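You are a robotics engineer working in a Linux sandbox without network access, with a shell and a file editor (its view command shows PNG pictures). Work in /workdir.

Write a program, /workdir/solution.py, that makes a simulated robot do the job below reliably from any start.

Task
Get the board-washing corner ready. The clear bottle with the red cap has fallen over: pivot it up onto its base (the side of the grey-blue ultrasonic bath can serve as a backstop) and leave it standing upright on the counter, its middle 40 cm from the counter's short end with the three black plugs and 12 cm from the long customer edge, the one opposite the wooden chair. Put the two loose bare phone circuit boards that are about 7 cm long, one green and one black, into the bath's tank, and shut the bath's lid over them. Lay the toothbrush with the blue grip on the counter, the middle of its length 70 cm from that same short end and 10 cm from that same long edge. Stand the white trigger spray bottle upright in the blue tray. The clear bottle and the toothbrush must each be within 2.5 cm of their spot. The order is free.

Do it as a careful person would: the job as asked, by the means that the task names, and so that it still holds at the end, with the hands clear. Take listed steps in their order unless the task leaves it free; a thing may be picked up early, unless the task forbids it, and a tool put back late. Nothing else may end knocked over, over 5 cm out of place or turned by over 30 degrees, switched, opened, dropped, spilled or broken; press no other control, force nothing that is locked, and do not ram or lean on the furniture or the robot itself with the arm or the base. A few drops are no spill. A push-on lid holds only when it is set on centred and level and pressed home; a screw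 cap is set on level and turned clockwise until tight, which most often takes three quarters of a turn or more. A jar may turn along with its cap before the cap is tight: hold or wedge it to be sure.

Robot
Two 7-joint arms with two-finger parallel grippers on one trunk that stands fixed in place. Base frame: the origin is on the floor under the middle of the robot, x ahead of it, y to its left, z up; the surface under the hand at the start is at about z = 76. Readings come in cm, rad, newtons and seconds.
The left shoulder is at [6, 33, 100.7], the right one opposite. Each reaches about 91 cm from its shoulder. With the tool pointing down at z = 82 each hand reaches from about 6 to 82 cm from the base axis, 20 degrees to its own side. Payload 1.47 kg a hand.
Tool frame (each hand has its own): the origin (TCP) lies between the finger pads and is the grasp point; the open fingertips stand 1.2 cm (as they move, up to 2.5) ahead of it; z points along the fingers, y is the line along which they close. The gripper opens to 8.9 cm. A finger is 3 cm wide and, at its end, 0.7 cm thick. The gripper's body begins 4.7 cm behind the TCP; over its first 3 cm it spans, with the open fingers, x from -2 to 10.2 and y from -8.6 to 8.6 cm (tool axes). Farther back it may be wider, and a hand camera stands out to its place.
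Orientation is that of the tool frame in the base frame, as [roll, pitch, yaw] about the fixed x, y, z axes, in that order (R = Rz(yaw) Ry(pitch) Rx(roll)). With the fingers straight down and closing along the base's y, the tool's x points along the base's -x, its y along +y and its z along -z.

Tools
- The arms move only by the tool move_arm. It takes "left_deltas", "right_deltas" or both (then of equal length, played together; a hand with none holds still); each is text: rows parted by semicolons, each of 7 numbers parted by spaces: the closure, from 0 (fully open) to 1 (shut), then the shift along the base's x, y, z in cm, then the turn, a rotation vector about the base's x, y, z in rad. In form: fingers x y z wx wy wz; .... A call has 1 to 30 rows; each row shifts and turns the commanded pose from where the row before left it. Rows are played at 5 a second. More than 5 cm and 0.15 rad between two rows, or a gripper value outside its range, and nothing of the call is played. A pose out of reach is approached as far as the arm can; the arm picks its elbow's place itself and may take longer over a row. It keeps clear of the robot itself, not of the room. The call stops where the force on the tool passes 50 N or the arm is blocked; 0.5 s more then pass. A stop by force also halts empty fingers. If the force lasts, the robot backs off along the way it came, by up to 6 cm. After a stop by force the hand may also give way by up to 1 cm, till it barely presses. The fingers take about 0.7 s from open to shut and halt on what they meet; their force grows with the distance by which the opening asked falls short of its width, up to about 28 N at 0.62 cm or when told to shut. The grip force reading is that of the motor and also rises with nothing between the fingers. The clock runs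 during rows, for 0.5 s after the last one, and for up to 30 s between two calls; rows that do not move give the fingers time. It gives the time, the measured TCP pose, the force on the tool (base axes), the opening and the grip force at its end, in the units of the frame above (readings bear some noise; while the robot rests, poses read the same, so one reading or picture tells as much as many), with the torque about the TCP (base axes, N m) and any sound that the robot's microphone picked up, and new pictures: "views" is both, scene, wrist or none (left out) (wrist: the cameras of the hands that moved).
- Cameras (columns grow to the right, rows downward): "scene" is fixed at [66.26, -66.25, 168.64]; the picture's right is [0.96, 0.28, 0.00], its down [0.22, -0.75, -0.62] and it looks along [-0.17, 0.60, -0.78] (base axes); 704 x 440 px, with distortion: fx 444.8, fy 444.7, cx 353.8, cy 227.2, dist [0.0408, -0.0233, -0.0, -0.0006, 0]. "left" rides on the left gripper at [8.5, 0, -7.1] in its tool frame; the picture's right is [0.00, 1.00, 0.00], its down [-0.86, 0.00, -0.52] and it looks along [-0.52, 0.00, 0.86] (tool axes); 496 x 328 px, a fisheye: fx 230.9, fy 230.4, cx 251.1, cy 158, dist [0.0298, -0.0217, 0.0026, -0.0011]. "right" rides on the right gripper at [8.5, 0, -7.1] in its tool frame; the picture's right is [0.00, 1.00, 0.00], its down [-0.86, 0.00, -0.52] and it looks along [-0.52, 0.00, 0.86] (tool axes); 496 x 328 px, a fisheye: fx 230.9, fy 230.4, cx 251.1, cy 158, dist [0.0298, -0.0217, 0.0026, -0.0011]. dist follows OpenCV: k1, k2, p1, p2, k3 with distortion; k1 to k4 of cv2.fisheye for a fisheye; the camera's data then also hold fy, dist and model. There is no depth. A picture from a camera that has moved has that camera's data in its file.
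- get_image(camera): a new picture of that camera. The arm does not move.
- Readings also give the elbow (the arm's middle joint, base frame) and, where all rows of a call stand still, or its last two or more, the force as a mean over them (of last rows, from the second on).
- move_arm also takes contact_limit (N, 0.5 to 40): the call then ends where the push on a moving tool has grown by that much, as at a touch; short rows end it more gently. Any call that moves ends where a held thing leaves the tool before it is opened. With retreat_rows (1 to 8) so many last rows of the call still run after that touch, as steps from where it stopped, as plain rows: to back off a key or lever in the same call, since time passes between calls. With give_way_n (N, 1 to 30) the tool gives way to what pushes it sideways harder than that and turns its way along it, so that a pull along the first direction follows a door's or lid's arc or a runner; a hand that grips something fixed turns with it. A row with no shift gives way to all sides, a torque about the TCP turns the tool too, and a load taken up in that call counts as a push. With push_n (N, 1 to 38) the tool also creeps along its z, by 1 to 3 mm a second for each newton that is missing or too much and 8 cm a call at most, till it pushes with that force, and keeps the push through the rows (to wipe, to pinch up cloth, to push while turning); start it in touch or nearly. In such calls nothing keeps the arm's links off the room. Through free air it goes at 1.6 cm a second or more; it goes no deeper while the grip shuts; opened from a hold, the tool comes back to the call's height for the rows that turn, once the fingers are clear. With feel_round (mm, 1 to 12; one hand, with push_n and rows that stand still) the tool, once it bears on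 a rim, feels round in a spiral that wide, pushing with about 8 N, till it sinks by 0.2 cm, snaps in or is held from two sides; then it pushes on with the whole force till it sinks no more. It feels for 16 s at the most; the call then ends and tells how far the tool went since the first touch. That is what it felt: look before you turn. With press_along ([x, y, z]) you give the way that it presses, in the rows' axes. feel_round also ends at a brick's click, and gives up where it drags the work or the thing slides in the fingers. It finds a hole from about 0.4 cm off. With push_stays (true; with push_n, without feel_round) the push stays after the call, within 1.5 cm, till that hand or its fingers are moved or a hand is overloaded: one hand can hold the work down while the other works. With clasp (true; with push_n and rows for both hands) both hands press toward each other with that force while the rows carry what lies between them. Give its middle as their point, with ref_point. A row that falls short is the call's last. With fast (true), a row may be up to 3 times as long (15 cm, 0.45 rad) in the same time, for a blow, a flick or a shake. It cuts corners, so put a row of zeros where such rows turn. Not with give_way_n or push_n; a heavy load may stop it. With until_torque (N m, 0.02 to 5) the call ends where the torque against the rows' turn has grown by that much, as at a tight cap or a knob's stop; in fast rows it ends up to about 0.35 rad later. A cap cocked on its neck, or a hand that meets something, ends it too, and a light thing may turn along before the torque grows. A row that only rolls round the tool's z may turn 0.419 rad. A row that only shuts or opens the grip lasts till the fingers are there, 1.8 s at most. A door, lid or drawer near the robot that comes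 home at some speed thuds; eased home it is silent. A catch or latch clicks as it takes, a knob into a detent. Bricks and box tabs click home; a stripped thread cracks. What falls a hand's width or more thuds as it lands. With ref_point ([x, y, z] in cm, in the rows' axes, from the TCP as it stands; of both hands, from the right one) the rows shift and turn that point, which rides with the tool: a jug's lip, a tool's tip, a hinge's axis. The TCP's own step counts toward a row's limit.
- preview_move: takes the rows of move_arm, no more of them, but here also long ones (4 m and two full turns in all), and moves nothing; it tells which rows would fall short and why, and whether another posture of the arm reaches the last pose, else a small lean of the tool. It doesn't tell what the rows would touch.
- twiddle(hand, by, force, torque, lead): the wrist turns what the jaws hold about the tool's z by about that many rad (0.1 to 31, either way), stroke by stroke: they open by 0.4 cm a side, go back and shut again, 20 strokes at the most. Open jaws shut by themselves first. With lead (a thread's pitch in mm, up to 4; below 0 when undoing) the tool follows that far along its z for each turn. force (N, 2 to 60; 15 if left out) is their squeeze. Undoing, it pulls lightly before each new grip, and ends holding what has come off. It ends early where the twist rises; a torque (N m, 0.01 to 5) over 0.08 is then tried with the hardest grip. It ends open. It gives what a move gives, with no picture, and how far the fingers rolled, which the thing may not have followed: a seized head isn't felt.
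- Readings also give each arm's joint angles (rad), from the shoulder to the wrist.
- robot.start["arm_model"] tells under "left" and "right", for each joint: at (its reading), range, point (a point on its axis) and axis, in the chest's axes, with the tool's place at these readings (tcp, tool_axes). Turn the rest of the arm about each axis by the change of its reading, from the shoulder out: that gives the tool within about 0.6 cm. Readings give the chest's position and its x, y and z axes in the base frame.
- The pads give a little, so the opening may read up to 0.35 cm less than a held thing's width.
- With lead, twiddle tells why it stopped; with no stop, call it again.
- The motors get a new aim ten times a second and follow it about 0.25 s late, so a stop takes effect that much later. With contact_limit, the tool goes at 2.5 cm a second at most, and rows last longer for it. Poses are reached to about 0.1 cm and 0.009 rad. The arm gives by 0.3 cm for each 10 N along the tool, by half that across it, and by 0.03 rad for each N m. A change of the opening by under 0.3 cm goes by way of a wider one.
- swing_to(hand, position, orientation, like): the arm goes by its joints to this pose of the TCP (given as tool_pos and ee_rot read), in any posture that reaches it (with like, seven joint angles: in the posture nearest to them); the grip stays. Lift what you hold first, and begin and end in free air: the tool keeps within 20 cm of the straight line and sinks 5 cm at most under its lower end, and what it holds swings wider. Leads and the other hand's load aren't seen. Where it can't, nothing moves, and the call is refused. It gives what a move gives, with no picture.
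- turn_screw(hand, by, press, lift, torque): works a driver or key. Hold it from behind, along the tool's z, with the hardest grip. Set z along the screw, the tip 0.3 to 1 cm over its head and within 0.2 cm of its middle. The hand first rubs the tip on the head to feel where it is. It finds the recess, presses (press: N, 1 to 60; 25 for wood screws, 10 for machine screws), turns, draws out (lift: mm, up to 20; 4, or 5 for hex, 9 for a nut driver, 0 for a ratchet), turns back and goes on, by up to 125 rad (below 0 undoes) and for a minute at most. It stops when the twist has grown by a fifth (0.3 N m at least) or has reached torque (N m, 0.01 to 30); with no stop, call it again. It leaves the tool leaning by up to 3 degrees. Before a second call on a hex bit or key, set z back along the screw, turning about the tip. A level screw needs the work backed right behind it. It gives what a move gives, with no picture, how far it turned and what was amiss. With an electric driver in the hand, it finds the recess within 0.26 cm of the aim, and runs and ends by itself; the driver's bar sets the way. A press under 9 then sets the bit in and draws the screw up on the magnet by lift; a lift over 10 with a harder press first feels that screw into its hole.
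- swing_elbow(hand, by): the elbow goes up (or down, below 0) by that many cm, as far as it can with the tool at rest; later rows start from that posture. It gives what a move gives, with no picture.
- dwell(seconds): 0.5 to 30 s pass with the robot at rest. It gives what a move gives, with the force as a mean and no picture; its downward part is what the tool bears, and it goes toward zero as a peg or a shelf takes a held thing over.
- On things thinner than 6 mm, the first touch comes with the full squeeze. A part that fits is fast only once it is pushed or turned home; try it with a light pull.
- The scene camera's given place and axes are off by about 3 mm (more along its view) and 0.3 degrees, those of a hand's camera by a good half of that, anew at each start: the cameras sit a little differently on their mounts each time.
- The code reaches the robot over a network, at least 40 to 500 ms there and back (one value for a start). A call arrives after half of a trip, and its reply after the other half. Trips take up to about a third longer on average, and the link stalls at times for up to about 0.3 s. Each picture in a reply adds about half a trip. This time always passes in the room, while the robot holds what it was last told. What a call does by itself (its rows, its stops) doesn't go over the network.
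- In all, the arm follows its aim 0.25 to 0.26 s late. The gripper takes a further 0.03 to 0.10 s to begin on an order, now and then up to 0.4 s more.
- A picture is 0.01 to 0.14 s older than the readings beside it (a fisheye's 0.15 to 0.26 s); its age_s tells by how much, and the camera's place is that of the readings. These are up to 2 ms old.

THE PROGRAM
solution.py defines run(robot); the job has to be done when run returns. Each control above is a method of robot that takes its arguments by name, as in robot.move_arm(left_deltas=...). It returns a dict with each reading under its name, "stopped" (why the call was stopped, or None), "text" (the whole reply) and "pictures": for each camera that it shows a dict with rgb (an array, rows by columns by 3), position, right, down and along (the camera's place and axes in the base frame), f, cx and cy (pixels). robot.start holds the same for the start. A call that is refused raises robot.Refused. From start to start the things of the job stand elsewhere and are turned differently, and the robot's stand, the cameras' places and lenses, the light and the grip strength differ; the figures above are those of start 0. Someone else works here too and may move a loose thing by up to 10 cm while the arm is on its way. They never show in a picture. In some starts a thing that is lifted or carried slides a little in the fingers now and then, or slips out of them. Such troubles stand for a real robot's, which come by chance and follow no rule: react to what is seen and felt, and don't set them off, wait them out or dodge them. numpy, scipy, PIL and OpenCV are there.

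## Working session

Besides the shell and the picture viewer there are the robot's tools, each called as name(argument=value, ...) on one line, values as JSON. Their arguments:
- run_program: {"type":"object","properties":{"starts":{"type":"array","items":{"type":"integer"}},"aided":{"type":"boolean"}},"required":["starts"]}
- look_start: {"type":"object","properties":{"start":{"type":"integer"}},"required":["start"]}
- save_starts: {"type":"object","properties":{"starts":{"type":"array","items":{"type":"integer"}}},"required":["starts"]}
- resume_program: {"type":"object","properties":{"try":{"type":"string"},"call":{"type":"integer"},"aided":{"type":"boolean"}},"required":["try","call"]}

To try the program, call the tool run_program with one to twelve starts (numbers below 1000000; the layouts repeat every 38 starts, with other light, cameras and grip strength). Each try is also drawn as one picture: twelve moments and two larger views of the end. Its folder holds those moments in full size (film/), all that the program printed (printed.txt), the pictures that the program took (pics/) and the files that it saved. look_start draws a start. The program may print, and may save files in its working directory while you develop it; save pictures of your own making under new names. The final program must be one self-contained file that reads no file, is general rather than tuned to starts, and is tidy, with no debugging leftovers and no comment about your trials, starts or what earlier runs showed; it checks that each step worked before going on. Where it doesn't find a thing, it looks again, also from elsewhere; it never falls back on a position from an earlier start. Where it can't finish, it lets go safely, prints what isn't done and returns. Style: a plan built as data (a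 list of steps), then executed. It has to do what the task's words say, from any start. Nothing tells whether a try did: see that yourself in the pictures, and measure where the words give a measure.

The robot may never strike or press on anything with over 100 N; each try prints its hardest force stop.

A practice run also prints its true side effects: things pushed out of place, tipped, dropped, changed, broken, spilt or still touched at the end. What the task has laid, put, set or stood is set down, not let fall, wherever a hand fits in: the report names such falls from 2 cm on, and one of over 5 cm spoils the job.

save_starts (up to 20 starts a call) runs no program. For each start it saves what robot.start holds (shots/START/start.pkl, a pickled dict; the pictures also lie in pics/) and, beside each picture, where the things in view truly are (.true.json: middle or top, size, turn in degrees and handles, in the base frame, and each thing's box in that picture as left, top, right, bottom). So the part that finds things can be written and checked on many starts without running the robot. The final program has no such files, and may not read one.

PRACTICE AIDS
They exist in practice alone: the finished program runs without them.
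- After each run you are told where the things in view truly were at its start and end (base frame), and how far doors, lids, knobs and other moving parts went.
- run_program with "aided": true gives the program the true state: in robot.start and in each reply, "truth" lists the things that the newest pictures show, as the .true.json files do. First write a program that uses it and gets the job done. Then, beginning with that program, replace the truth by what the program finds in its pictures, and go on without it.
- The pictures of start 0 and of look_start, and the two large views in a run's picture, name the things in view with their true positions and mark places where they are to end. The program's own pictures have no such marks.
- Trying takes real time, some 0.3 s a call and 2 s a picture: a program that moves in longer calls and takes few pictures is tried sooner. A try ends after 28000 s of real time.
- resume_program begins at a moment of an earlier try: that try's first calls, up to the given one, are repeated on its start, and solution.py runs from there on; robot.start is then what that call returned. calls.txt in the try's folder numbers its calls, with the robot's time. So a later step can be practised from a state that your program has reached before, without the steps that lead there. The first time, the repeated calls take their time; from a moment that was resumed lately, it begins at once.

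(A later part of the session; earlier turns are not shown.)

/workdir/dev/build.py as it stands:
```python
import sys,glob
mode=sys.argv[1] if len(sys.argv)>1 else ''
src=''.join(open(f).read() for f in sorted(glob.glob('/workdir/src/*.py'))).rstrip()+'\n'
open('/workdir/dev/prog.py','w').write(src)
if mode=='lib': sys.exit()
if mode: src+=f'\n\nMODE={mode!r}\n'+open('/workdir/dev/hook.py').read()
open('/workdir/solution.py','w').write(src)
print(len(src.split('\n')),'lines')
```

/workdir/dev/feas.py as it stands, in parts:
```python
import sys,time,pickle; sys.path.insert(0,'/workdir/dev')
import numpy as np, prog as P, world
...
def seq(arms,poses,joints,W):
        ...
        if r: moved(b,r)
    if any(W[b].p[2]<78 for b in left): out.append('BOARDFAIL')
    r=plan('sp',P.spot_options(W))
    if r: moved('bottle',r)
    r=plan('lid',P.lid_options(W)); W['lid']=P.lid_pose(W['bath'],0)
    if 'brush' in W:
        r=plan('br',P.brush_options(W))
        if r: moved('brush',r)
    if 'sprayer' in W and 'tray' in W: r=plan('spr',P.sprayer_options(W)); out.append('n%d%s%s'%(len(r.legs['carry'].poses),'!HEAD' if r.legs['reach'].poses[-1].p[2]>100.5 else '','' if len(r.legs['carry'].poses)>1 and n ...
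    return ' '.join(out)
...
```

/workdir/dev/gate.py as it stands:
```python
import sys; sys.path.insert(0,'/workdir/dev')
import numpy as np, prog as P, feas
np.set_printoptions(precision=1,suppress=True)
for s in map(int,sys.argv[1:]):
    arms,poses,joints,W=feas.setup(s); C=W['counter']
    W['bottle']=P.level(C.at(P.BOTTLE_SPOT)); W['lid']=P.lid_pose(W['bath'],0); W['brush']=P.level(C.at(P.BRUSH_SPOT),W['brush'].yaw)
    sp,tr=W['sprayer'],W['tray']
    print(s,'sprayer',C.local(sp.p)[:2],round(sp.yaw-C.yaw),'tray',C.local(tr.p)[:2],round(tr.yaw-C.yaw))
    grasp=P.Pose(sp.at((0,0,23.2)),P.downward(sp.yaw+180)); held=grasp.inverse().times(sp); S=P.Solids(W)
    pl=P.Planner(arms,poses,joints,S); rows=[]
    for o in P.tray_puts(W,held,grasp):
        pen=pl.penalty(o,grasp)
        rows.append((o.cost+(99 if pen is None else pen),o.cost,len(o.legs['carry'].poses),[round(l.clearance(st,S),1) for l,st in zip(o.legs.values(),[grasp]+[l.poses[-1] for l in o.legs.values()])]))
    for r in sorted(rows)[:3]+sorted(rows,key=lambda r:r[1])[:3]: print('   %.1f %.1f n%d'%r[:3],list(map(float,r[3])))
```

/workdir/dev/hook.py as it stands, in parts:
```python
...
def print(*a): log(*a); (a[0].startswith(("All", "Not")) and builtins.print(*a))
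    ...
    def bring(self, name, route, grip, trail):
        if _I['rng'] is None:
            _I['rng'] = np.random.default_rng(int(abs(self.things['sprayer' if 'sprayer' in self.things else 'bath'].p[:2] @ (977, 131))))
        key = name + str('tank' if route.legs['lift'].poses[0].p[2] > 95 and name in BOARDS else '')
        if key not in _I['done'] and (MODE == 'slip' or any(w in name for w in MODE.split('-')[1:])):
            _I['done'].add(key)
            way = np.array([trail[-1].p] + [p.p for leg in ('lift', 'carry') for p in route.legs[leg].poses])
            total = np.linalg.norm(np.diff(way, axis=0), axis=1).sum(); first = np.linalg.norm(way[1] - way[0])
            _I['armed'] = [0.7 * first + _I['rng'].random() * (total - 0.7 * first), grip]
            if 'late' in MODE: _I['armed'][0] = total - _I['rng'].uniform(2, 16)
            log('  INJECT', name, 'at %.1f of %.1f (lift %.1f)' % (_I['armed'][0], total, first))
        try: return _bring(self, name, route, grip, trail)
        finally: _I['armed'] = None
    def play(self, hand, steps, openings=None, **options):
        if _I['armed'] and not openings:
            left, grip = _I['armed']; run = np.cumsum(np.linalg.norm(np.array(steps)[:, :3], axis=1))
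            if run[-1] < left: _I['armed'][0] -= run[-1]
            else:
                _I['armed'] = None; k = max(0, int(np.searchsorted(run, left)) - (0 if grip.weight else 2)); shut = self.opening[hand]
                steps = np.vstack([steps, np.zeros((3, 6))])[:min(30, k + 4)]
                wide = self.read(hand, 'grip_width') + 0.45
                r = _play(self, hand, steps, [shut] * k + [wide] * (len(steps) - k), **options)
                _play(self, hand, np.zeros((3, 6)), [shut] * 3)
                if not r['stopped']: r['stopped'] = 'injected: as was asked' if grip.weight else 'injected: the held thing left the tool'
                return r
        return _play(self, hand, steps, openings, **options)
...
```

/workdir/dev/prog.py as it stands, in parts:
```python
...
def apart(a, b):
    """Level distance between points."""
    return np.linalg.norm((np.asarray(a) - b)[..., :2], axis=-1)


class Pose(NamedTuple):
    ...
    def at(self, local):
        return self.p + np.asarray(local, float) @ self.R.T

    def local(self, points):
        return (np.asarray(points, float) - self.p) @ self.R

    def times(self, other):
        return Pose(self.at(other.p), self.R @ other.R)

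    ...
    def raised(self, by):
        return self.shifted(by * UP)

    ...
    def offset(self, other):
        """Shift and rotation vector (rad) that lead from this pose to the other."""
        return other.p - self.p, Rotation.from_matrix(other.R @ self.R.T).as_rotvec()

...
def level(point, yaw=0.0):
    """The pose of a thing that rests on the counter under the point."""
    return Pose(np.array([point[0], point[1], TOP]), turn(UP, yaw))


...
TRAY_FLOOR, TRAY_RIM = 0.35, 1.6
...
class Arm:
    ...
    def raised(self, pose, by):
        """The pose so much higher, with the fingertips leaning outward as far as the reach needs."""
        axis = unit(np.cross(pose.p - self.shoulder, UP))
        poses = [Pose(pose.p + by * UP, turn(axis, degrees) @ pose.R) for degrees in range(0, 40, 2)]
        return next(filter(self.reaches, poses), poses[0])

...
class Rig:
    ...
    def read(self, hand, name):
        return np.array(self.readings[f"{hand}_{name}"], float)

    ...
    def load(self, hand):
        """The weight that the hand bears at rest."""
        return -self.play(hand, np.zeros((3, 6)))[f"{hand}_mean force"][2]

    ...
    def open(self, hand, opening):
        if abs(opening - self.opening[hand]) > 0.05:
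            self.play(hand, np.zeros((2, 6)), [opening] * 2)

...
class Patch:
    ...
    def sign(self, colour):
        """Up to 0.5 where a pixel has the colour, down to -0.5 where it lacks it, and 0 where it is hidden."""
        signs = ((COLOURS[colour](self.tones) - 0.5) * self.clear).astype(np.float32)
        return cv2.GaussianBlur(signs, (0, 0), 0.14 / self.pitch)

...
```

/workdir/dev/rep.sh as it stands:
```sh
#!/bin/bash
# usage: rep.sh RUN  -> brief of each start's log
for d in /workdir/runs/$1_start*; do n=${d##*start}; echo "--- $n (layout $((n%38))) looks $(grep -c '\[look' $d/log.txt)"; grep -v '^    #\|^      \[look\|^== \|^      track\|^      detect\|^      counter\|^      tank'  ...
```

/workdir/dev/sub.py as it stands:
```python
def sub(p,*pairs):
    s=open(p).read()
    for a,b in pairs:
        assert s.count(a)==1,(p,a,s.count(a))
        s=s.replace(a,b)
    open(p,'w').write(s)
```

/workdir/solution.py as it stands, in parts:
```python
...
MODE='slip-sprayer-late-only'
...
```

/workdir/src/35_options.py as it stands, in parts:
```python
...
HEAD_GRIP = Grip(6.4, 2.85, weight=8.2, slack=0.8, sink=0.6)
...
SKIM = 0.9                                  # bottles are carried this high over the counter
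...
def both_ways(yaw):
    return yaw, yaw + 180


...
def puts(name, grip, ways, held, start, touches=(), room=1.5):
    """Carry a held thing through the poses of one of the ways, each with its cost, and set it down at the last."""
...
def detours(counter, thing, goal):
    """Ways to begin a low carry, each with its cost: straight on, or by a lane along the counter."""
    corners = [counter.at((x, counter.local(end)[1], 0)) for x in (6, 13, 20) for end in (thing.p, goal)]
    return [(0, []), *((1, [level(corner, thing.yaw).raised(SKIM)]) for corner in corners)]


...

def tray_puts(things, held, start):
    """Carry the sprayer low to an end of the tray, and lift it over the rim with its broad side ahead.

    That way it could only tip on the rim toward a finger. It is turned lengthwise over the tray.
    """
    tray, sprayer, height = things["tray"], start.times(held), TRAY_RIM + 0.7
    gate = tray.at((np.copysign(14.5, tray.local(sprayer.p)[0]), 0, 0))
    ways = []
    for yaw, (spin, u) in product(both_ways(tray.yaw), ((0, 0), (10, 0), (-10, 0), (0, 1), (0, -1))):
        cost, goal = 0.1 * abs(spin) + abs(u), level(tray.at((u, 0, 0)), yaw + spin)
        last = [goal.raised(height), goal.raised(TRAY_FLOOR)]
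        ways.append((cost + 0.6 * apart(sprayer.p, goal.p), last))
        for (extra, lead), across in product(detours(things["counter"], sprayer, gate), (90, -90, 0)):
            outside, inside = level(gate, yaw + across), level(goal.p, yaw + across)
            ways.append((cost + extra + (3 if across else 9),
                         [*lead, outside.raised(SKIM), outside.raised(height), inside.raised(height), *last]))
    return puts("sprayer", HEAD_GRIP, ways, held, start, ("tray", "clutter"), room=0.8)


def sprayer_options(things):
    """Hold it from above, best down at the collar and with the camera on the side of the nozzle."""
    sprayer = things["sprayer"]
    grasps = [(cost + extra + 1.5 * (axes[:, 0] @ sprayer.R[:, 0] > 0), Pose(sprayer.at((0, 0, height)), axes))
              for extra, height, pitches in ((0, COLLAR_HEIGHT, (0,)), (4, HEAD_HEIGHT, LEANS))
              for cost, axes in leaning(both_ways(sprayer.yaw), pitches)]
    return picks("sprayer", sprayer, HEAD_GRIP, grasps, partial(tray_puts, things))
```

```bash
cd /workdir; cat > /tmp/e3.py <<'EOF'
import sys; sys.path.insert(0,'/workdir/dev')
from sub import sub
s=open('src/35_options.py').read()
old_tray=s[s.index('def tray_puts('):s.index('def sprayer_options(')]
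sub('src/35_options.py',
 (old_tray,'''def tray_puts(things, held, start):
    """Carry the sprayer low up to the tray, and lift it over the rim with its broad side ahead.

    That way it could only tip on the rim toward a finger. It is turned lengthwise over the tray.
    """
    tray, sprayer, height = things["tray"], start.times(held), TRAY_RIM + 0.7
    gates = [(3, (0, 11.5, 0), 0), (11, (14.5, 0, 0), 0),
             *((3 + 0.3 * abs(v), (13.5, v, 0), spin) for v in (0, 3, -3, 5.5, -5.5) for spin in (90, -90))]
    ways = []
    for yaw in both_ways(tray.yaw):
        last = [level(tray.p, yaw).raised(height), level(tray.p, yaw).raised(TRAY_FLOOR)]
        ways.append((0.7 * apart(sprayer.p, tray.p), last))
        for cost, point, spin in gates:
            gate = level(tray.at(point * np.sign(tray.local(sprayer.p))), yaw + spin)
            over = [gate.raised(SKIM), gate.raised(height), level(tray.p, gate.yaw).raised(height)]
            ways += [(cost + extra, [*lead, *over, *last]) for extra, lead in detours(things["counter"], sprayer, gate.p)]
    return puts("sprayer", HEAD_GRIP, ways, held, start, ("tray", "clutter"), room=0.8)


'''))
EOF
python3 /tmp/e3.py && python3 dev/build.py slip-sprayer-late-only; sed -i "s/'' if len(r.legs\['carry'\].poses)>1 and not r.legs\['carry'\].poses\[-1\].near(r.legs\['carry'\].poses\[-2\],9,30) else '!LONG'/'' if len(r.legs['carry'].poses)>1 and not r.legs['carry'].poses[-1].near(r.legs['carry'].poses[-2],9,30) else '!LONG%s'%np.round(W['tray'].local(r.legs['carry'].poses[-3].p)[:2]) if len(r.legs['carry'].poses)>1 else '!DIRECT'/" dev/feas.py;  time OMP_NUM_THREADS=1 python3 dev/feas.py $(seq 0 37) | awk '{printf "%s %s %s %s | ", $1,$(NF-2),$(NF-1),$NF}'
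```

```text
1964 lines
0 spr:R00 c0.7(0) n4 | 1 c0.3(0) br:R15 c0.4(0) | 2 spr:R00 c0.8(0) n4 | 3 spr:R00 c0.7(0) n4 | 4 spr:R00 c0.7(0) n4 | 5 c0.4(0) br:R00 c0.5(0) | 6 spr:R00 c1.0(0) n4 | 7 c0.3(0) br:R15 c0.4(0) | 8 spr:R00 c0.8(0) n4 | 9 spr:R00 c0.2(0) n4 | 10 c0.3(0) br:R30 c0.1(0) | 11 spr:R00 c0.9(0) n4 | 12 spr:R00 c0.9(0) n4 | 13 spr:R00 c0.2(0) n4 | 14 c0.4(0) br:R00 c0.5(0) | 15 spr:R00 c0.8(0) n4 | 16 c0.2(0) br:R15 c0.4(0) | 17 spr:R00 c1.0(0) n4 | 18 c0.2(0) br:R15 c0.4(0) | 19 c0.2(0) br:R15 c0.4(0) | 20 spr:R00 c0.8(0) n4 | 21 c0.2(0) br:R15 c0.4(0) | 22 c0.3(0) br:R15 c0.4(0) | 23 spr:R00 c0.9(0) n4 | 24 spr:R00 c1.0(0) n4 | 25 spr:R00 c0.3(0) n4 | 26 spr:R00 c0.5(0) n4 | 27 c0.2(0) br:R15 c0.4(0) | 28 spr:R00 c0.7(0) n4 | 29 c0.2(0) br:R15 c0.4(0) | 30 spr:R00 c1.0(0) n4 | 31 c0.2(0) br:R15 c0.4(0) | 32 c0.7(1) n4!LONG[-15. -0.] | 33 c0.2(0) br:R15 c0.4(0) | 34 spr:R00 c0.0(0) n4 | 35 spr:R00 c1.0(1) n1!DIRECT | 36 spr:R00 c1.0(0) n4 | 37 spr:R00 c0.8(0) n4 | 
real	0m28.604s
user	0m52.189s
sys	0m0.119s
```

```bash
cd /workdir; OMP_NUM_THREADS=1 python3 dev/gate.py 32 35; OMP_NUM_THREADS=1 python3 dev/feas.py 35 32; python3 - <<'EOF'
import json,glob
for f in sorted(glob.glob('/workdir/shots/35/pics/*.true.json')):
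    d=json.load(open(f)); d=d if isinstance(d,list) else d.get('things',d)
    for t in d:
        if 'tray' in t['name'] or 'spray' in t['name'] or 'customer' in t['name']: print(f[-22:],{k:v for k,v in t.items() if k!='box'})
EOF
```

```text
32 sprayer [   8.6 -107.3] 220 tray [ 22.  -63.9] 90
   4.5 3.9 n4 [3.6, 0.7, 3.6, 3.6]
   4.5 3.9 n4 [3.6, 0.7, 3.6, 3.6]
   5.2 4.6 n4 [3.6, 0.7, 3.6, 3.6]
   102.3 3.3 n4 [3.6, -0.7, 3.6, 3.6]
   102.9 3.9 n4 [3.6, -0.7, 3.6, 3.6]
   4.5 3.9 n4 [3.6, 0.7, 3.6, 3.6]
35 sprayer [ 20.3 -79.3] 114 tray [  6.1 -51.2] 174
   4.4 3.8 n4 [3.6, 0.7, 3.6, 3.6]
   4.4 3.8 n4 [3.6, 0.7, 3.6, 3.6]
   5.3 4.7 n4 [3.6, 0.7, 3.6, 3.6]
   102.4 3.4 n4 [3.6, -0.7, 3.6, 3.6]
   4.4 3.8 n4 [3.6, 0.7, 3.6, 3.6]
   4.4 3.8 n4 [3.6, 0.7, 3.6, 3.6]
35 [40. 47.] g:--(0) b:L00 c0.3(0) pv:L13 c0.2(0) as:L00 c1.0(0) g:--(0) sh:L29 c0.8(0) g:L00 c0.5(0) sp:L00 c1.0(0) lid:L29 c0.3(0) br:R08 c0.4(1) spr:R00 c1.0(1) n1!DIRECT
32 [68.52970773  4.90737726] g:R00 c0.8(0) b:R00 c0.7(1) pv:R23 c0.1(0) sp:R00 c0.8(0) lid:R29 c0.9(0) br:R15 c0.0(2) spr:R00 c0.7(0) n4!LONG[-15.  -0.]
ics/000_left.true.json {'name': 'customer side', 'top': [52.5, -33.0, 76.0], 'size': [140.0, 23.0], 'yaw': 90.0}
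ics/000_left.true.json {'name': 'alcohol spray', 'centre': [60.5, -32.7, 89.5], 'size': [11.1, 5.8, 27.0], 'yaw': 114.0, 'tilt': 0, 'foot_top_z': [76.0, 103.0]}
ics/000_left.true.json {'name': 'blue parts tray', 'top': [46.1, -4.2, 76.3], 'size': [15.0, 9.0], 'yaw': 174.0}
ics/000_left.true.json {'name': 'blue parts tray', 'centre': [46.1, -4.2, 76.8], 'size': [16.0, 10.0, 1.6], 'yaw': 174.0, 'tilt': 0, 'foot_top_z': [76.0, 77.6]}
ics/000_left.true.json {'name': 'alcohol spray trigger', 'centre': [62.0, -36.1, 98.5], 'handles': [[62.3, -36.7, 98.0]], 'moves': 'turns', 'axis': [0.91, 0.41, 0.0], 'pivot': [61.8, -35.7, 100.8], 'now': -0.0, 'shut_open': [0.0, 20.0]}
cs/000_right.true.json {'name': 'customer side', 'top': [52.5, -33.0, 76.0], 'size': [140.0, 23.0], 'yaw': 90.0}
cs/000_right.true.json {'name': 'alcohol spray', 'centre': [60.5, -32.7, 89.5], 'size': [11.1, 5.8, 27.0], 'yaw': 114.0, 'tilt': 0, 'foot_top_z': [76.0, 103.0]}
cs/000_right.true.json {'name': 'blue parts tray', 'top': [46.1, -4.2, 76.3], 'size': [15.0, 9.0], 'yaw': 174.0}
cs/000_right.true.json {'name': 'blue parts tray', 'centre': [46.1, -4.2, 76.8], 'size': [16.0, 10.0, 1.6], 'yaw': 174.0, 'tilt': 0, 'foot_top_z': [76.0, 77.6]}
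cs/000_right.true.json {'name': 'alcohol spray trigger', 'centre': [62.0, -36.1, 98.5], 'handles': [[62.3, -36.7, 98.0]], 'moves': 'turns', 'axis': [0.91, 0.41, 0.0], 'pivot': [61.8, -35.7, 100.8], 'now': -0.0, 'shut_open': [0.0, 20.0]}
cs/000_scene.true.json {'name': 'customer side', 'top': [52.5, -33.0, 76.0], 'size': [140.0, 23.0], 'yaw': 90.0}
cs/000_scene.true.json {'name': 'alcohol spray', 'centre': [60.5, -32.7, 89.5], 'size': [11.1, 5.8, 27.0], 'yaw': 114.0, 'tilt': 0, 'foot_top_z': [76.0, 103.0]}
cs/000_scene.true.json {'name': 'blue parts tray', 'top': [46.1, -4.2, 76.3], 'size': [15.0, 9.0], 'yaw': 174.0}
cs/000_scene.true.json {'name': 'blue parts tray', 'centre': [46.1, -4.2, 76.8], 'size': [16.0, 10.0, 1.6], 'yaw': 174.0, 'tilt': 0, 'foot_top_z': [76.0, 77.6]}
cs/000_scene.true.json {'name': 'alcohol spray trigger', 'centre': [62.0, -36.1, 98.5], 'handles': [[62.3, -36.7, 98.0]], 'moves': 'turns', 'axis': [0.91, 0.41, 0.0], 'pivot': [61.8, -35.7, 100.8], 'now': -0.0, 'shut_open': [0.0, 20.0]}
```

```bash
cd /workdir; python3 - <<'EOF'
import sys; sys.path.insert(0,'/workdir/dev')
from sub import sub
sub('dev/hook.py',
("            if 'late' in MODE: _I['armed'][0] = total - _I['rng'].uniform(2, 16)\n",
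 """            if 'late' in MODE:
                ps = [trail[-1]] + [p for leg in ('lift', 'carry') for p in route.legs[leg].poses]
                total = sum(max(np.linalg.norm(a.offset(b)[0]), 4 * np.linalg.norm(a.offset(b)[1])) for a, b in zip(ps, ps[1:]))
                _I['armed'][0] = total - _I['rng'].uniform(1, 18)
"""),
("run = np.cumsum(np.linalg.norm(np.array(steps)[:, :3], axis=1))",
 "run = np.cumsum(np.maximum(np.linalg.norm(np.array(steps)[:, :3], axis=1), 4 * ('late' in MODE) * np.linalg.norm(np.array(steps)[:, 3:], axis=1)))"))
EOF
python3 dev/build.py slip-sprayer-late-only
```

```text
1967 lines
```

run_program(starts=[172,173,175,176,177,179,180,183], aided=true)

```text
start 172: the program ran to its end; ended at 293 s after 99 calls; force stops 0; side effects: none; picture: runs/032_start172/film.png
truly, at the start (base frame, cm): bath fluid bottle middle [57.5, 19.8, 79.5], turned 90.0 degrees; customer side top [52.5, -28.0, 76.0], turned 90.0 degrees; corroded green phone board middle [58.2, 20.2, 76.1], turned 167.0 degrees; ultrasonic tank top [73.5, 20.0, 81.3], turned 90.0 degrees; corroded black phone board middle [56.3, 27.4, 76.1], turned -163.0 degrees; bath lid middle [67.2, 20.0, 91.7], turned to 100.0 degrees (shut 0.0, open 100.0); board brush middle [77.5, -15.0, 76.8], turned 82.0 degrees; alcohol spray middle [52.9, -49.6, 89.5], turned -175.0 degrees; blue parts tray top [61.5, -3.3, 76.3], turned -96.0 degrees; lid middle [48.3, 19.9, 79.5], turned 90.0 degrees; alcohol spray trigger middle [56.5, -49.3, 98.5], turned to -0.0 degrees (shut 0.0, open 20.0)
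truly, at the end (base frame, cm): bath fluid bottle middle [57.5, 19.8, 79.5], turned 90.0 degrees; customer side top [52.5, -28.0, 76.0], turned 90.0 degrees; corroded green phone board middle [58.2, 20.2, 76.1], turned 167.0 degrees; ultrasonic tank top [73.5, 20.0, 81.3], turned 90.0 degrees; corroded black phone board middle [56.3, 27.4, 76.1], turned -163.0 degrees; bath lid middle [67.2, 20.0, 91.7], turned to 100.0 degrees (shut 0.0, open 100.0); board brush middle [50.0, -17.8, 76.8], turned 83.0 degrees; alcohol spray middle [62.0, -3.5, 89.9], turned 86.0 degrees; blue parts tray top [62.0, -3.4, 76.3], turned -95.0 degrees
truly, parts that move: bath lid turns from 0 (shut) to 100 (open) degrees: 100 at the start, 100 to 100 on the way, 100 at the end; alcohol spray trigger turns from 0 (shut) to 20 (open) degrees: -0 at the start, -0 to -0 on the way, -0 at the end; tweezer leg turns from 0 (shut) to 3 (open) degrees: -0 at the start, -0 to -0 on the way, -0 at the end; bath start key slides from 0 (shut) to 2 (open) mm: -0 at the start, -0 to -0 on the way, -0 at the end
All steps are done.

start 173: the program ran to its end; ended at 236 s after 86 calls; force stops 0; side effects: none; picture: runs/032_start173/film.png
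truly, at the start (base frame, cm): bath fluid bottle middle [57.8, 19.9, 79.2], turned 90.0 degrees; customer side top [52.5, -28.0, 76.0], turned 90.0 degrees; corroded green phone board middle [62.0, 33.3, 76.1], turned 155.0 degrees; ultrasonic tank top [73.5, 20.0, 81.3], turned 90.0 degrees; corroded black phone board middle [48.9, 41.8, 76.1], turned -164.0 degrees; bath lid middle [67.2, 20.0, 91.7], turned to 100.0 degrees (shut 0.0, open 100.0); board brush middle [77.5, -15.0, 76.8], turned 82.0 degrees; alcohol spray middle [51.1, -41.3, 89.5], turned 115.0 degrees; blue parts tray top [62.0, -18.0, 76.3], turned 86.0 degrees; lid middle [48.6, 19.9, 79.1], turned 90.0 degrees; alcohol spray trigger middle [52.7, -44.6, 98.5], turned to -0.0 degrees (shut 0.0, open 20.0); blue parts tray middle [62.0, -18.0, 76.8], turned 86.0 degrees; ultrasonic bath plug middle [72.0, 45.9, 87.5], turned 0.0 degrees
truly, at the end (base frame, cm): bath fluid bottle middle [57.8, 19.9, 79.2], turned 90.0 degrees; customer side top [52.5, -28.0, 76.0], turned 90.0 degrees; corroded green phone board middle [62.0, 33.3, 76.1], turned 155.0 degrees; ultrasonic tank top [73.5, 20.0, 81.3], turned 90.0 degrees; corroded black phone board middle [48.9, 41.8, 76.1], turned -164.0 degrees; bath lid middle [67.2, 20.0, 91.7], turned to 100.0 degrees (shut 0.0, open 100.0); board brush middle [50.0, -18.3, 76.8], turned 82.0 degrees; alcohol spray middle [61.9, -17.4, 89.9], turned -95.0 degrees; blue parts tray top [62.0, -18.0, 76.3], turned 86.0 degrees
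truly, parts that move: bath lid turns from 0 (shut) to 100 (open) degrees: 100 at the start, 100 to 100 on the way, 100 at the end; alcohol spray trigger turns from 0 (shut) to 20 (open) degrees: -0 at the start, -0 to -0 on the way, -0 at the end; tweezer leg turns from 0 (shut) to 3 (open) degrees: -0 at the start, -0 to -0 on the way, -0 at the end; bath start key slides from 0 (shut) to 2 (open) mm: -0 at the start, -0 to -0 on the way, -0 at the end
All steps are done.

start 175: the program ran to its end; ended at 244 s after 87 calls; force stops 0; side effects: none; picture: runs/032_start175/film.png
truly, at the start (base frame, cm): bath fluid bottle middle [52.7, 19.8, 79.2], turned 90.0 degrees; customer side top [47.5, -28.0, 76.0], turned 90.0 degrees; corroded green phone board middle [45.3, 19.8, 76.1], turned -159.0 degrees; ultrasonic tank top [68.6, 20.0, 81.3], turned 90.0 degrees; corroded black phone board middle [55.0, 28.0, 76.1], turned -80.0 degrees; bath lid middle [62.3, 20.1, 91.7], turned to 99.7 degrees (shut 0.0, open 100.0); board brush middle [72.5, -15.0, 76.8], turned 82.0 degrees; alcohol spray middle [40.8, -70.5, 89.5], turned 140.0 degrees; blue parts tray top [53.9, -23.4, 76.3], turned -92.0 degrees; lid middle [43.6, 19.8, 79.1], turned 90.0 degrees; blue parts tray middle [53.9, -23.4, 76.8], turned -92.0 degrees; black phone battery middle [66.0, -12.5, 76.3], turned 86.0 degrees; blue phone battery middle [66.5, -2.5, 76.3], turned 104.0 degrees; white phone battery middle [67.5, -20.0, 76.3], turned 98.0 degrees; ultrasonic bath middle [68.6, 17.3, 80.9], turned 90.0 degrees
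truly, at the end (base frame, cm): bath fluid bottle middle [52.7, 19.8, 79.2], turned 90.0 degrees; customer side top [47.5, -28.0, 76.0], turned 90.0 degrees; corroded green phone board middle [45.3, 19.8, 76.1], turned -159.0 degrees; ultrasonic tank top [68.6, 20.0, 81.3], turned 90.0 degrees; corroded black phone board middle [55.0, 28.0, 76.1], turned -80.0 degrees; bath lid middle [62.3, 20.1, 91.7], turned to 99.7 degrees (shut 0.0, open 100.0); board brush middle [45.3, -18.4, 76.8], turned 81.0 degrees; alcohol spray middle [53.8, -23.9, 89.9], turned 84.0 degrees; blue parts tray top [53.2, -23.5, 76.3], turned -93.0 degrees
truly, parts that move: bath lid turns from 0 (shut) to 100 (open) degrees: 99.7 at the start, 99.7 to 99.7 on the way, 99.7 at the end; alcohol spray trigger turns from 0 (shut) to 20 (open) degrees: -0 at the start, -0 to -0 on the way, -0 at the end; bath start key slides from 0 (shut) to 2 (open) mm: -0 at the start, -0 to -0 on the way, -0 at the end; tweezer leg turns from 0 (shut) to 3 (open) degrees: -0 at the start, -0 to -0 on the way, -0 at the end; fan key slides from 0 (shut) to 2 (open) mm: -0 at the start, -0 to -0 on the way, -0 at the end
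All steps are done.

start 176: the program ran to its end; ended at 226 s after 83 calls; force stops 0; side effects: none; picture: runs/032_start176/film.png
truly, at the start (base frame, cm): bath fluid bottle middle [52.8, 19.9, 79.2], turned 90.0 degrees; customer side top [47.5, -28.0, 76.0], turned 90.0 degrees; corroded green phone board middle [43.8, 27.7, 76.1], turned -136.0 degrees; ultrasonic tank top [68.5, 20.0, 81.3], turned 90.0 degrees; corroded black phone board middle [47.4, 40.8, 76.1], turned -91.0 degrees; bath lid middle [62.2, 20.0, 91.7], turned to 100.0 degrees (shut 0.0, open 100.0); board brush middle [72.5, -15.0, 76.8], turned 82.0 degrees; alcohol spray middle [45.6, -72.1, 89.5], turned 140.0 degrees; blue parts tray top [57.0, -12.0, 76.3], turned 90.0 degrees; lid middle [43.6, 19.9, 79.1], turned 90.0 degrees; ultrasonic bath plug middle [67.0, 45.9, 87.5], turned 0.0 degrees; ultrasonic bath middle [68.5, 17.3, 80.9], turned 90.0 degrees; blue parts tray middle [57.0, -12.0, 76.8], turned 90.0 degrees; ultrasonic bath cord middle [67.4, 38.7, 78.0]; bath start key middle [71.1, 9.3, 83.1], slid to -0.0 (shut 0.0, open 0.2)
truly, at the end (base frame, cm): bath fluid bottle middle [52.8, 19.9, 79.2], turned 90.0 degrees; customer side top [47.5, -28.0, 76.0], turned 90.0 degrees; corroded green phone board middle [43.8, 27.7, 76.1], turned -136.0 degrees; ultrasonic tank top [68.5, 20.0, 81.3], turned 90.0 degrees; corroded black phone board middle [47.4, 40.8, 76.1], turned -91.0 degrees; bath lid middle [62.2, 20.0, 91.7], turned to 100.0 degrees (shut 0.0, open 100.0); board brush middle [45.5, -18.1, 76.8], turned 82.0 degrees; alcohol spray middle [57.2, -12.4, 89.9], turned 88.0 degrees; blue parts tray top [57.0, -12.0,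 76.3], turned 90.0 degrees
truly, parts that move: bath lid turns from 0 (shut) to 100 (open) degrees: 100 at the start, 100 to 100 on the way, 100 at the end; bath start key slides from 0 (shut) to 2 (open) mm: -0 at the start, -0 to -0 on the way, -0 at the end; alcohol spray trigger turns from 0 (shut) to 20 (open) degrees: -0 at the start, -0 to -0 on the way, -0 at the end; tweezer leg turns from 0 (shut) to 3 (open) degrees: -0 at the start, -0 to -0 on the way, -0 at the end; fan key slides from 0 (shut) to 2 (open) mm: -0 at the start, -0 to -0 on the way, -0 at the end
All steps are done.

start 177: the program ran to its end; ended at 230 s after 90 calls; force stops 0; side effects: none; picture: runs/032_start177/film.png
truly, at the start (base frame, cm): bath fluid bottle middle [57.6, 20.3, 79.3], turned 87.0 degrees; customer side top [52.5, -23.0, 76.0], turned 90.0 degrees; corroded green phone board middle [53.1, 31.7, 76.1], turned -117.0 degrees; ultrasonic tank top [73.5, 25.0, 81.3], turned 90.0 degrees; corroded black phone board middle [60.4, 26.2, 76.1], turned -115.0 degrees; bath lid middle [67.2, 25.0, 91.7], turned to 100.0 degrees (shut 0.0, open 100.0); board brush middle [77.5, -10.0, 76.8], turned 82.0 degrees; alcohol spray middle [46.7, -64.4, 89.5], turned -75.0 degrees; blue parts tray top [62.0, -7.0, 76.3], turned 90.0 degrees; lid middle [48.4, 20.7, 79.3], turned 87.0 degrees; blue parts tray middle [62.0, -7.0, 76.8], turned 90.0 degrees
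truly, at the end (base frame, cm): bath fluid bottle middle [57.6, 20.3, 79.3], turned 87.0 degrees; customer side top [52.5, -23.0, 76.0], turned 90.0 degrees; corroded green phone board middle [53.1, 31.7, 76.1], turned -117.0 degrees; ultrasonic tank top [73.5, 25.0, 81.3], turned 90.0 degrees; corroded black phone board middle [60.4, 26.2, 76.1], turned -115.0 degrees; bath lid middle [67.2, 25.0, 91.7], turned to 100.0 degrees (shut 0.0, open 100.0); board brush middle [50.4, -12.8, 76.8], turned 82.0 degrees; alcohol spray middle [62.0, -6.4, 89.9], turned -98.0 degrees; blue parts tray top [62.0, -7.0, 76.3], turned 90.0 degrees
truly, parts that move: bath lid turns from 0 (shut) to 100 (open) degrees: 100 at the start, 100 to 100 on the way, 100 at the end; alcohol spray trigger turns from 0 (shut) to 20 (open) degrees: -0 at the start, -0 to -0 on the way, -0 at the end; tweezer leg turns from 0 (shut) to 3 (open) degrees: -0 at the start, -0 to -0 on the way, -0 at the end; bath start key slides from 0 (shut) to 2 (open) mm: -0 at the start, -0 to -0 on the way, -0 at the end
All steps are done.

start 179: the program ran to its end; ended at 236 s after 88 calls; force stops 0; side effects: none; picture: runs/032_start179/film.png
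truly, at the start (base frame, cm): bath fluid bottle middle [57.4, 17.4, 79.3], turned 85.0 degrees; customer side top [52.5, -28.0, 76.0], turned 90.0 degrees; corroded green phone board middle [49.7, 30.4, 76.1], turned 162.0 degrees; ultrasonic tank top [73.5, 20.0, 81.3], turned 90.0 degrees; corroded black phone board middle [62.9, 23.2, 76.1], turned -70.0 degrees; bath lid middle [67.2, 20.0, 91.7], turned to 100.0 degrees (shut 0.0, open 100.0); board brush middle [77.5, -15.0, 76.8], turned 82.0 degrees; alcohol spray middle [54.6, -60.6, 89.5], turned -114.0 degrees; blue parts tray top [62.0, -12.0, 76.3], turned 90.0 degrees; lid middle [48.2, 18.1, 79.3], turned 85.0 degrees; blue parts tray middle [62.0, -12.0, 76.8], turned 90.0 degrees
truly, at the end (base frame, cm): bath fluid bottle middle [57.4, 17.4, 79.3], turned 85.0 degrees; customer side top [52.5, -28.0, 76.0], turned 90.0 degrees; corroded green phone board middle [49.7, 30.4, 76.1], turned 162.0 degrees; ultrasonic tank top [73.5, 20.0, 81.3], turned 90.0 degrees; corroded black phone board middle [62.9, 23.2, 76.1], turned -70.0 degrees; bath lid middle [67.2, 20.0, 91.7], turned to 100.0 degrees (shut 0.0, open 100.0); board brush middle [50.2, -18.5, 76.8], turned 82.0 degrees; alcohol spray middle [59.5, -11.8, 89.9], turned 94.0 degrees; blue parts tray top [59.7, -11.6, 76.3], turned 93.0 degrees
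truly, parts that move: bath lid turns from 0 (shut) to 100 (open) degrees: 100 at the start, 100 to 100 on the way, 100 at the end; alcohol spray trigger turns from 0 (shut) to 20 (open) degrees: -0 at the start, -0 to -0 on the way, -0 at the end; tweezer leg turns from 0 (shut) to 3 (open) degrees: -0 at the start, -0 to -0 on the way, -0 at the end; fan key slides from 0 (shut) to 2 (open) mm: -0 at the start, -0 to -0 on the way, -0 at the end; bath start key slides from 0 (shut) to 2 (open) mm: -0 at the start, -0 to -0 on the way, -0 at the end
All steps are done.

start 180: the program ran to its end; ended at 292 s after 92 calls; force stops 0; side effects: none; picture: runs/032_start180/film.png
truly, at the start (base frame, cm): bath fluid bottle middle [52.8, 19.9, 79.2], turned 90.0 degrees; customer side top [47.5, -28.0, 76.0], turned 90.0 degrees; corroded green phone board middle [55.1, 42.4, 76.1], turned -117.0 degrees; ultrasonic tank top [68.5, 20.0, 81.3], turned 90.0 degrees; corroded black phone board middle [59.7, 34.5, 76.1], turned 3.0 degrees; bath lid middle [62.2, 20.0, 91.7], turned to 100.0 degrees (shut 0.0, open 100.0); board brush middle [72.5, -15.0, 76.8], turned 82.0 degrees; alcohol spray middle [55.6, -46.7, 89.5], turned 28.0 degrees; blue parts tray top [54.9, -21.8, 76.3], turned 91.0 degrees; lid middle [43.6, 19.9, 79.1], turned 90.0 degrees; blue parts tray middle [54.9, -21.8, 76.8], turned 91.0 degrees; alcohol spray trigger middle [52.4, -48.4, 98.5], turned to -0.0 degrees (shut 0.0, open 20.0)
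truly, at the end (base frame, cm): bath fluid bottle middle [52.8, 19.9, 79.2], turned 90.0 degrees; customer side top [47.5, -28.0, 76.0], turned 90.0 degrees; corroded green phone board middle [55.1, 42.4, 76.1], turned -117.0 degrees; ultrasonic tank top [68.5, 20.0, 81.3], turned 90.0 degrees; corroded black phone board middle [59.7, 34.5, 76.1], turned 3.0 degrees; bath lid middle [62.2, 20.0, 91.7], turned to 100.0 degrees (shut 0.0, open 100.0); board brush middle [45.0, -17.6, 76.8], turned 82.0 degrees; alcohol spray middle [54.8, -22.5, 89.9], turned 81.0 degrees; blue parts tray top [54.9, -21.8, 76.3], turned 91.0 degrees
truly, parts that move: bath lid turns from 0 (shut) to 100 (open) degrees: 100 at the start, 100 to 100 on the way, 100 at the end; alcohol spray trigger turns from 0 (shut) to 20 (open) degrees: -0 at the start, -0 to -0 on the way, -0 at the end; bath start key slides from 0 (shut) to 2 (open) mm: -0 at the start, -0 to -0 on the way, -0 at the end; tweezer leg turns from 0 (shut) to 3 (open) degrees: -0 at the start, -0 to -0 on the way, -0 at the end
All steps are done.

start 183: the program ran to its end; ended at 250 s after 87 calls; force stops 0; side effects: none; picture: runs/032_start183/film.png
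truly, at the start (base frame, cm): bath fluid bottle middle [57.7, 19.9, 79.5], turned 90.0 degrees; customer side top [52.5, -28.0, 76.0], turned 90.0 degrees; corroded green phone board middle [61.7, 33.6, 76.1], turned -128.0 degrees; ultrasonic tank top [73.5, 20.0, 81.3], turned 90.0 degrees; corroded black phone board middle [58.5, 20.5, 76.1], turned 83.0 degrees; bath lid middle [67.2, 20.0, 91.7], turned to 100.0 degrees (shut 0.0, open 100.0); board brush middle [77.5, -15.0, 76.8], turned 82.0 degrees; alcohol spray middle [43.5, -44.8, 89.5], turned -114.0 degrees; blue parts tray top [62.0, -12.0, 76.3], turned 90.0 degrees; alcohol spray trigger middle [45.0, -41.4, 98.5], turned to -0.0 degrees (shut 0.0, open 20.0); lid middle [48.5, 19.9, 79.5], turned 90.0 degrees
truly, at the end (base frame, cm): bath fluid bottle middle [57.7, 19.9, 79.5], turned 90.0 degrees; customer side top [52.5, -28.0, 76.0], turned 90.0 degrees; corroded green phone board middle [61.7, 33.6, 76.1], turned -128.0 degrees; ultrasonic tank top [73.5, 20.0, 81.3], turned 90.0 degrees; corroded black phone board middle [58.5, 20.5, 76.1], turned 83.0 degrees; bath lid middle [67.2, 20.0, 91.7], turned to 100.0 degrees (shut 0.0, open 100.0); board brush middle [50.2, -18.3, 76.8], turned 82.0 degrees; alcohol spray middle [61.2, -12.4, 89.9], turned 91.0 degrees; blue parts tray top [61.4, -11.7, 76.3], turned 90.0 degrees
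truly, parts that move: bath lid turns from 0 (shut) to 100 (open) degrees: 100 at the start, 100 to 100 on the way, 100 at the end; alcohol spray trigger turns from 0 (shut) to 20 (open) degrees: -0 at the start, -0 to -0 on the way, -0 at the end; tweezer leg turns from 0 (shut) to 3 (open) degrees: -0 at the start, -0 to -0 on the way, -0 at the end; bath start key slides from 0 (shut) to 2 (open) mm: -0 at the start, -0 to -0 on the way, -0 at the end
All steps are done.
```

```bash
cd /workdir; dev/rep.sh 032 | cut -c1-140;  for s in 179; do echo "=== $s"; grep -A24 INJECT runs/032_start$s/log.txt | grep -v "look" | sed 's/q \[[^]]*\]//' | cut -c1-130; done
```

```text
--- 172 (layout 20) looks 18
lay the toothbrush on its spot: the right arm : the held thing left the tool
  INJECT sprayer at 48.1 of 56.2 (lift 1.0)
stand the spray bottle in the tray: the sprayer has slid down in the fingers or met something
All steps are done.
--- 173 (layout 21) looks 16
  INJECT sprayer at 23.9 of 35.6 (lift 1.0)
stand the spray bottle in the tray: the sprayer has slid down in the fingers or met something
All steps are done.
--- 175 (layout 23) looks 16
  INJECT sprayer at 52.6 of 58.5 (lift 0.8)
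stand the spray bottle in the tray: the sprayer has slid down in the fingers or met something
All steps are done.
--- 176 (layout 24) looks 16
  INJECT sprayer at 52.1 of 69.7 (lift 0.8)
stand the spray bottle in the tray: the sprayer has slid down in the fingers or met something
All steps are done.
--- 177 (layout 25) looks 16
  INJECT sprayer at 52.7 of 68.8 (lift 0.9)
stand the spray bottle in the tray: the sprayer has slid down in the fingers or met something
All steps are done.
--- 179 (layout 27) looks 16
  INJECT sprayer at 50.4 of 58.4 (lift 0.9)
stand the spray bottle in the tray: the sprayer has slid down in the fingers or met something
All steps are done.
--- 180 (layout 28) looks 17
  INJECT sprayer at 20.3 of 33.0 (lift 0.9)
stand the spray bottle in the tray: the sprayer has slid down in the fingers or met something
All steps are done.
--- 183 (layout 31) looks 16
  INJECT sprayer at 44.3 of 49.2 (lift 0.9)
stand the spray bottle in the tray: the sprayer has slid down in the fingers or met something
All steps are done.
=== 179
  INJECT sprayer at 50.4 of 58.4 (lift 0.9)
    #41 mo r t122 [54.51, -61.28, 99.76] F [0.2, -0.9, -9.1]  w 3.26 lim   
    #42 mo r t124 [54.54, -61.28, 99.8] F [-0.01, -0.18, -7.89]  w 3.26 lim   
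    #43 mo r t139 [62.17, -25.65, 100.48] F [0.4, -0.2, -8.7]  w 3.26 lim 5.739999999999999  
    #44 mo r t140 [62.17, -25.65, 100.49] F [0.14, 0.2, -8.01]  w 3.26 lim   
    #45 mo r t141 [62.13, -25.65, 101.55] F [0.9, -0.4, -8.0]  w 3.26 lim 5.739999999999999  
    #46 mo r t143 [62.13, -25.66, 101.55] F [0.19, -0.09, -7.99]  w 3.26 lim   
    #47 mo r t148 [62.12, -14.36, 101.44] F [-0.5, 0.3, 0.1]  w 3.65 lim 5.739999999999999 TOUCH 
    #48 mo r t150 [62.12, -14.41, 101.37] F [-0.3, 0.38, 0.1]  w 2.36 lim   
    #49 mo r t152 [62.13, -14.41, 101.37] F [-0.09, 0.42, -0.04]  w 2.36 lim   
    #50 mo r t155 [62.16, -23.77, 103.53] F [0.3, -0.2, -8.4]  w 2.34 lim   
    #51 mo r t157 [62.27, -23.88, 101.49] F [-1.0, 0.0, -5.6]  w 2.34 lim 3.5 TOUCH 
    #52 mo r t158 [62.18, -23.85, 101.48] F [0.1, -0.1, -4.8]  w 2.34 lim 1.5 TOUCH 
    #53 mo r t160 [62.06, -23.82, 100.93] F [0.01, -0.15, -0.4]  w 6.4 lim   
    #54 mo r t162 [62.11, -23.87, 102.53] F [-0.2, -0.4, 0.1]  w 6.4 lim 3  
    #55 mo r t164 [62.46, -23.88, 106.56] F [0.4, -0.1, 0.4]  w 6.4 lim   
stand the spray bottle in the tray: the sprayer has slid down in the fingers or met something
== stand the spray bottle in the tray (real 276 s)
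    #56 mo r t165 [62.46, -23.87, 106.55] F [-0.11, -0.32, 0.08]  w 8.86 lim   
    #57 mo r t167 [48.51, -12.23, 113.85] F [1.2, 1.4, -0.5]  w 8.86 lim   
    #58 mo r t168 [48.55, -12.25, 113.83] F [-0.07, 0.12, -0.09]  w 8.86 lim   
      track bath m0.09 sh1.00 d1.15 [73.5 20.3 76. ] 2 err [-0.   0.3  0. ] 2 stale 0.7s
      track bottle kept [67.3  16.77 79.2 ] 176  0.0s
      track tray m0.24 sh1.00 d0.79 [ 59.55 -11.5   76.  ] 94 err [-0.05  0.1   0.  ] 1 0.1s
```

```bash
cd /workdir; python3 dev/build.py dev
```

```text
1967 lines
```

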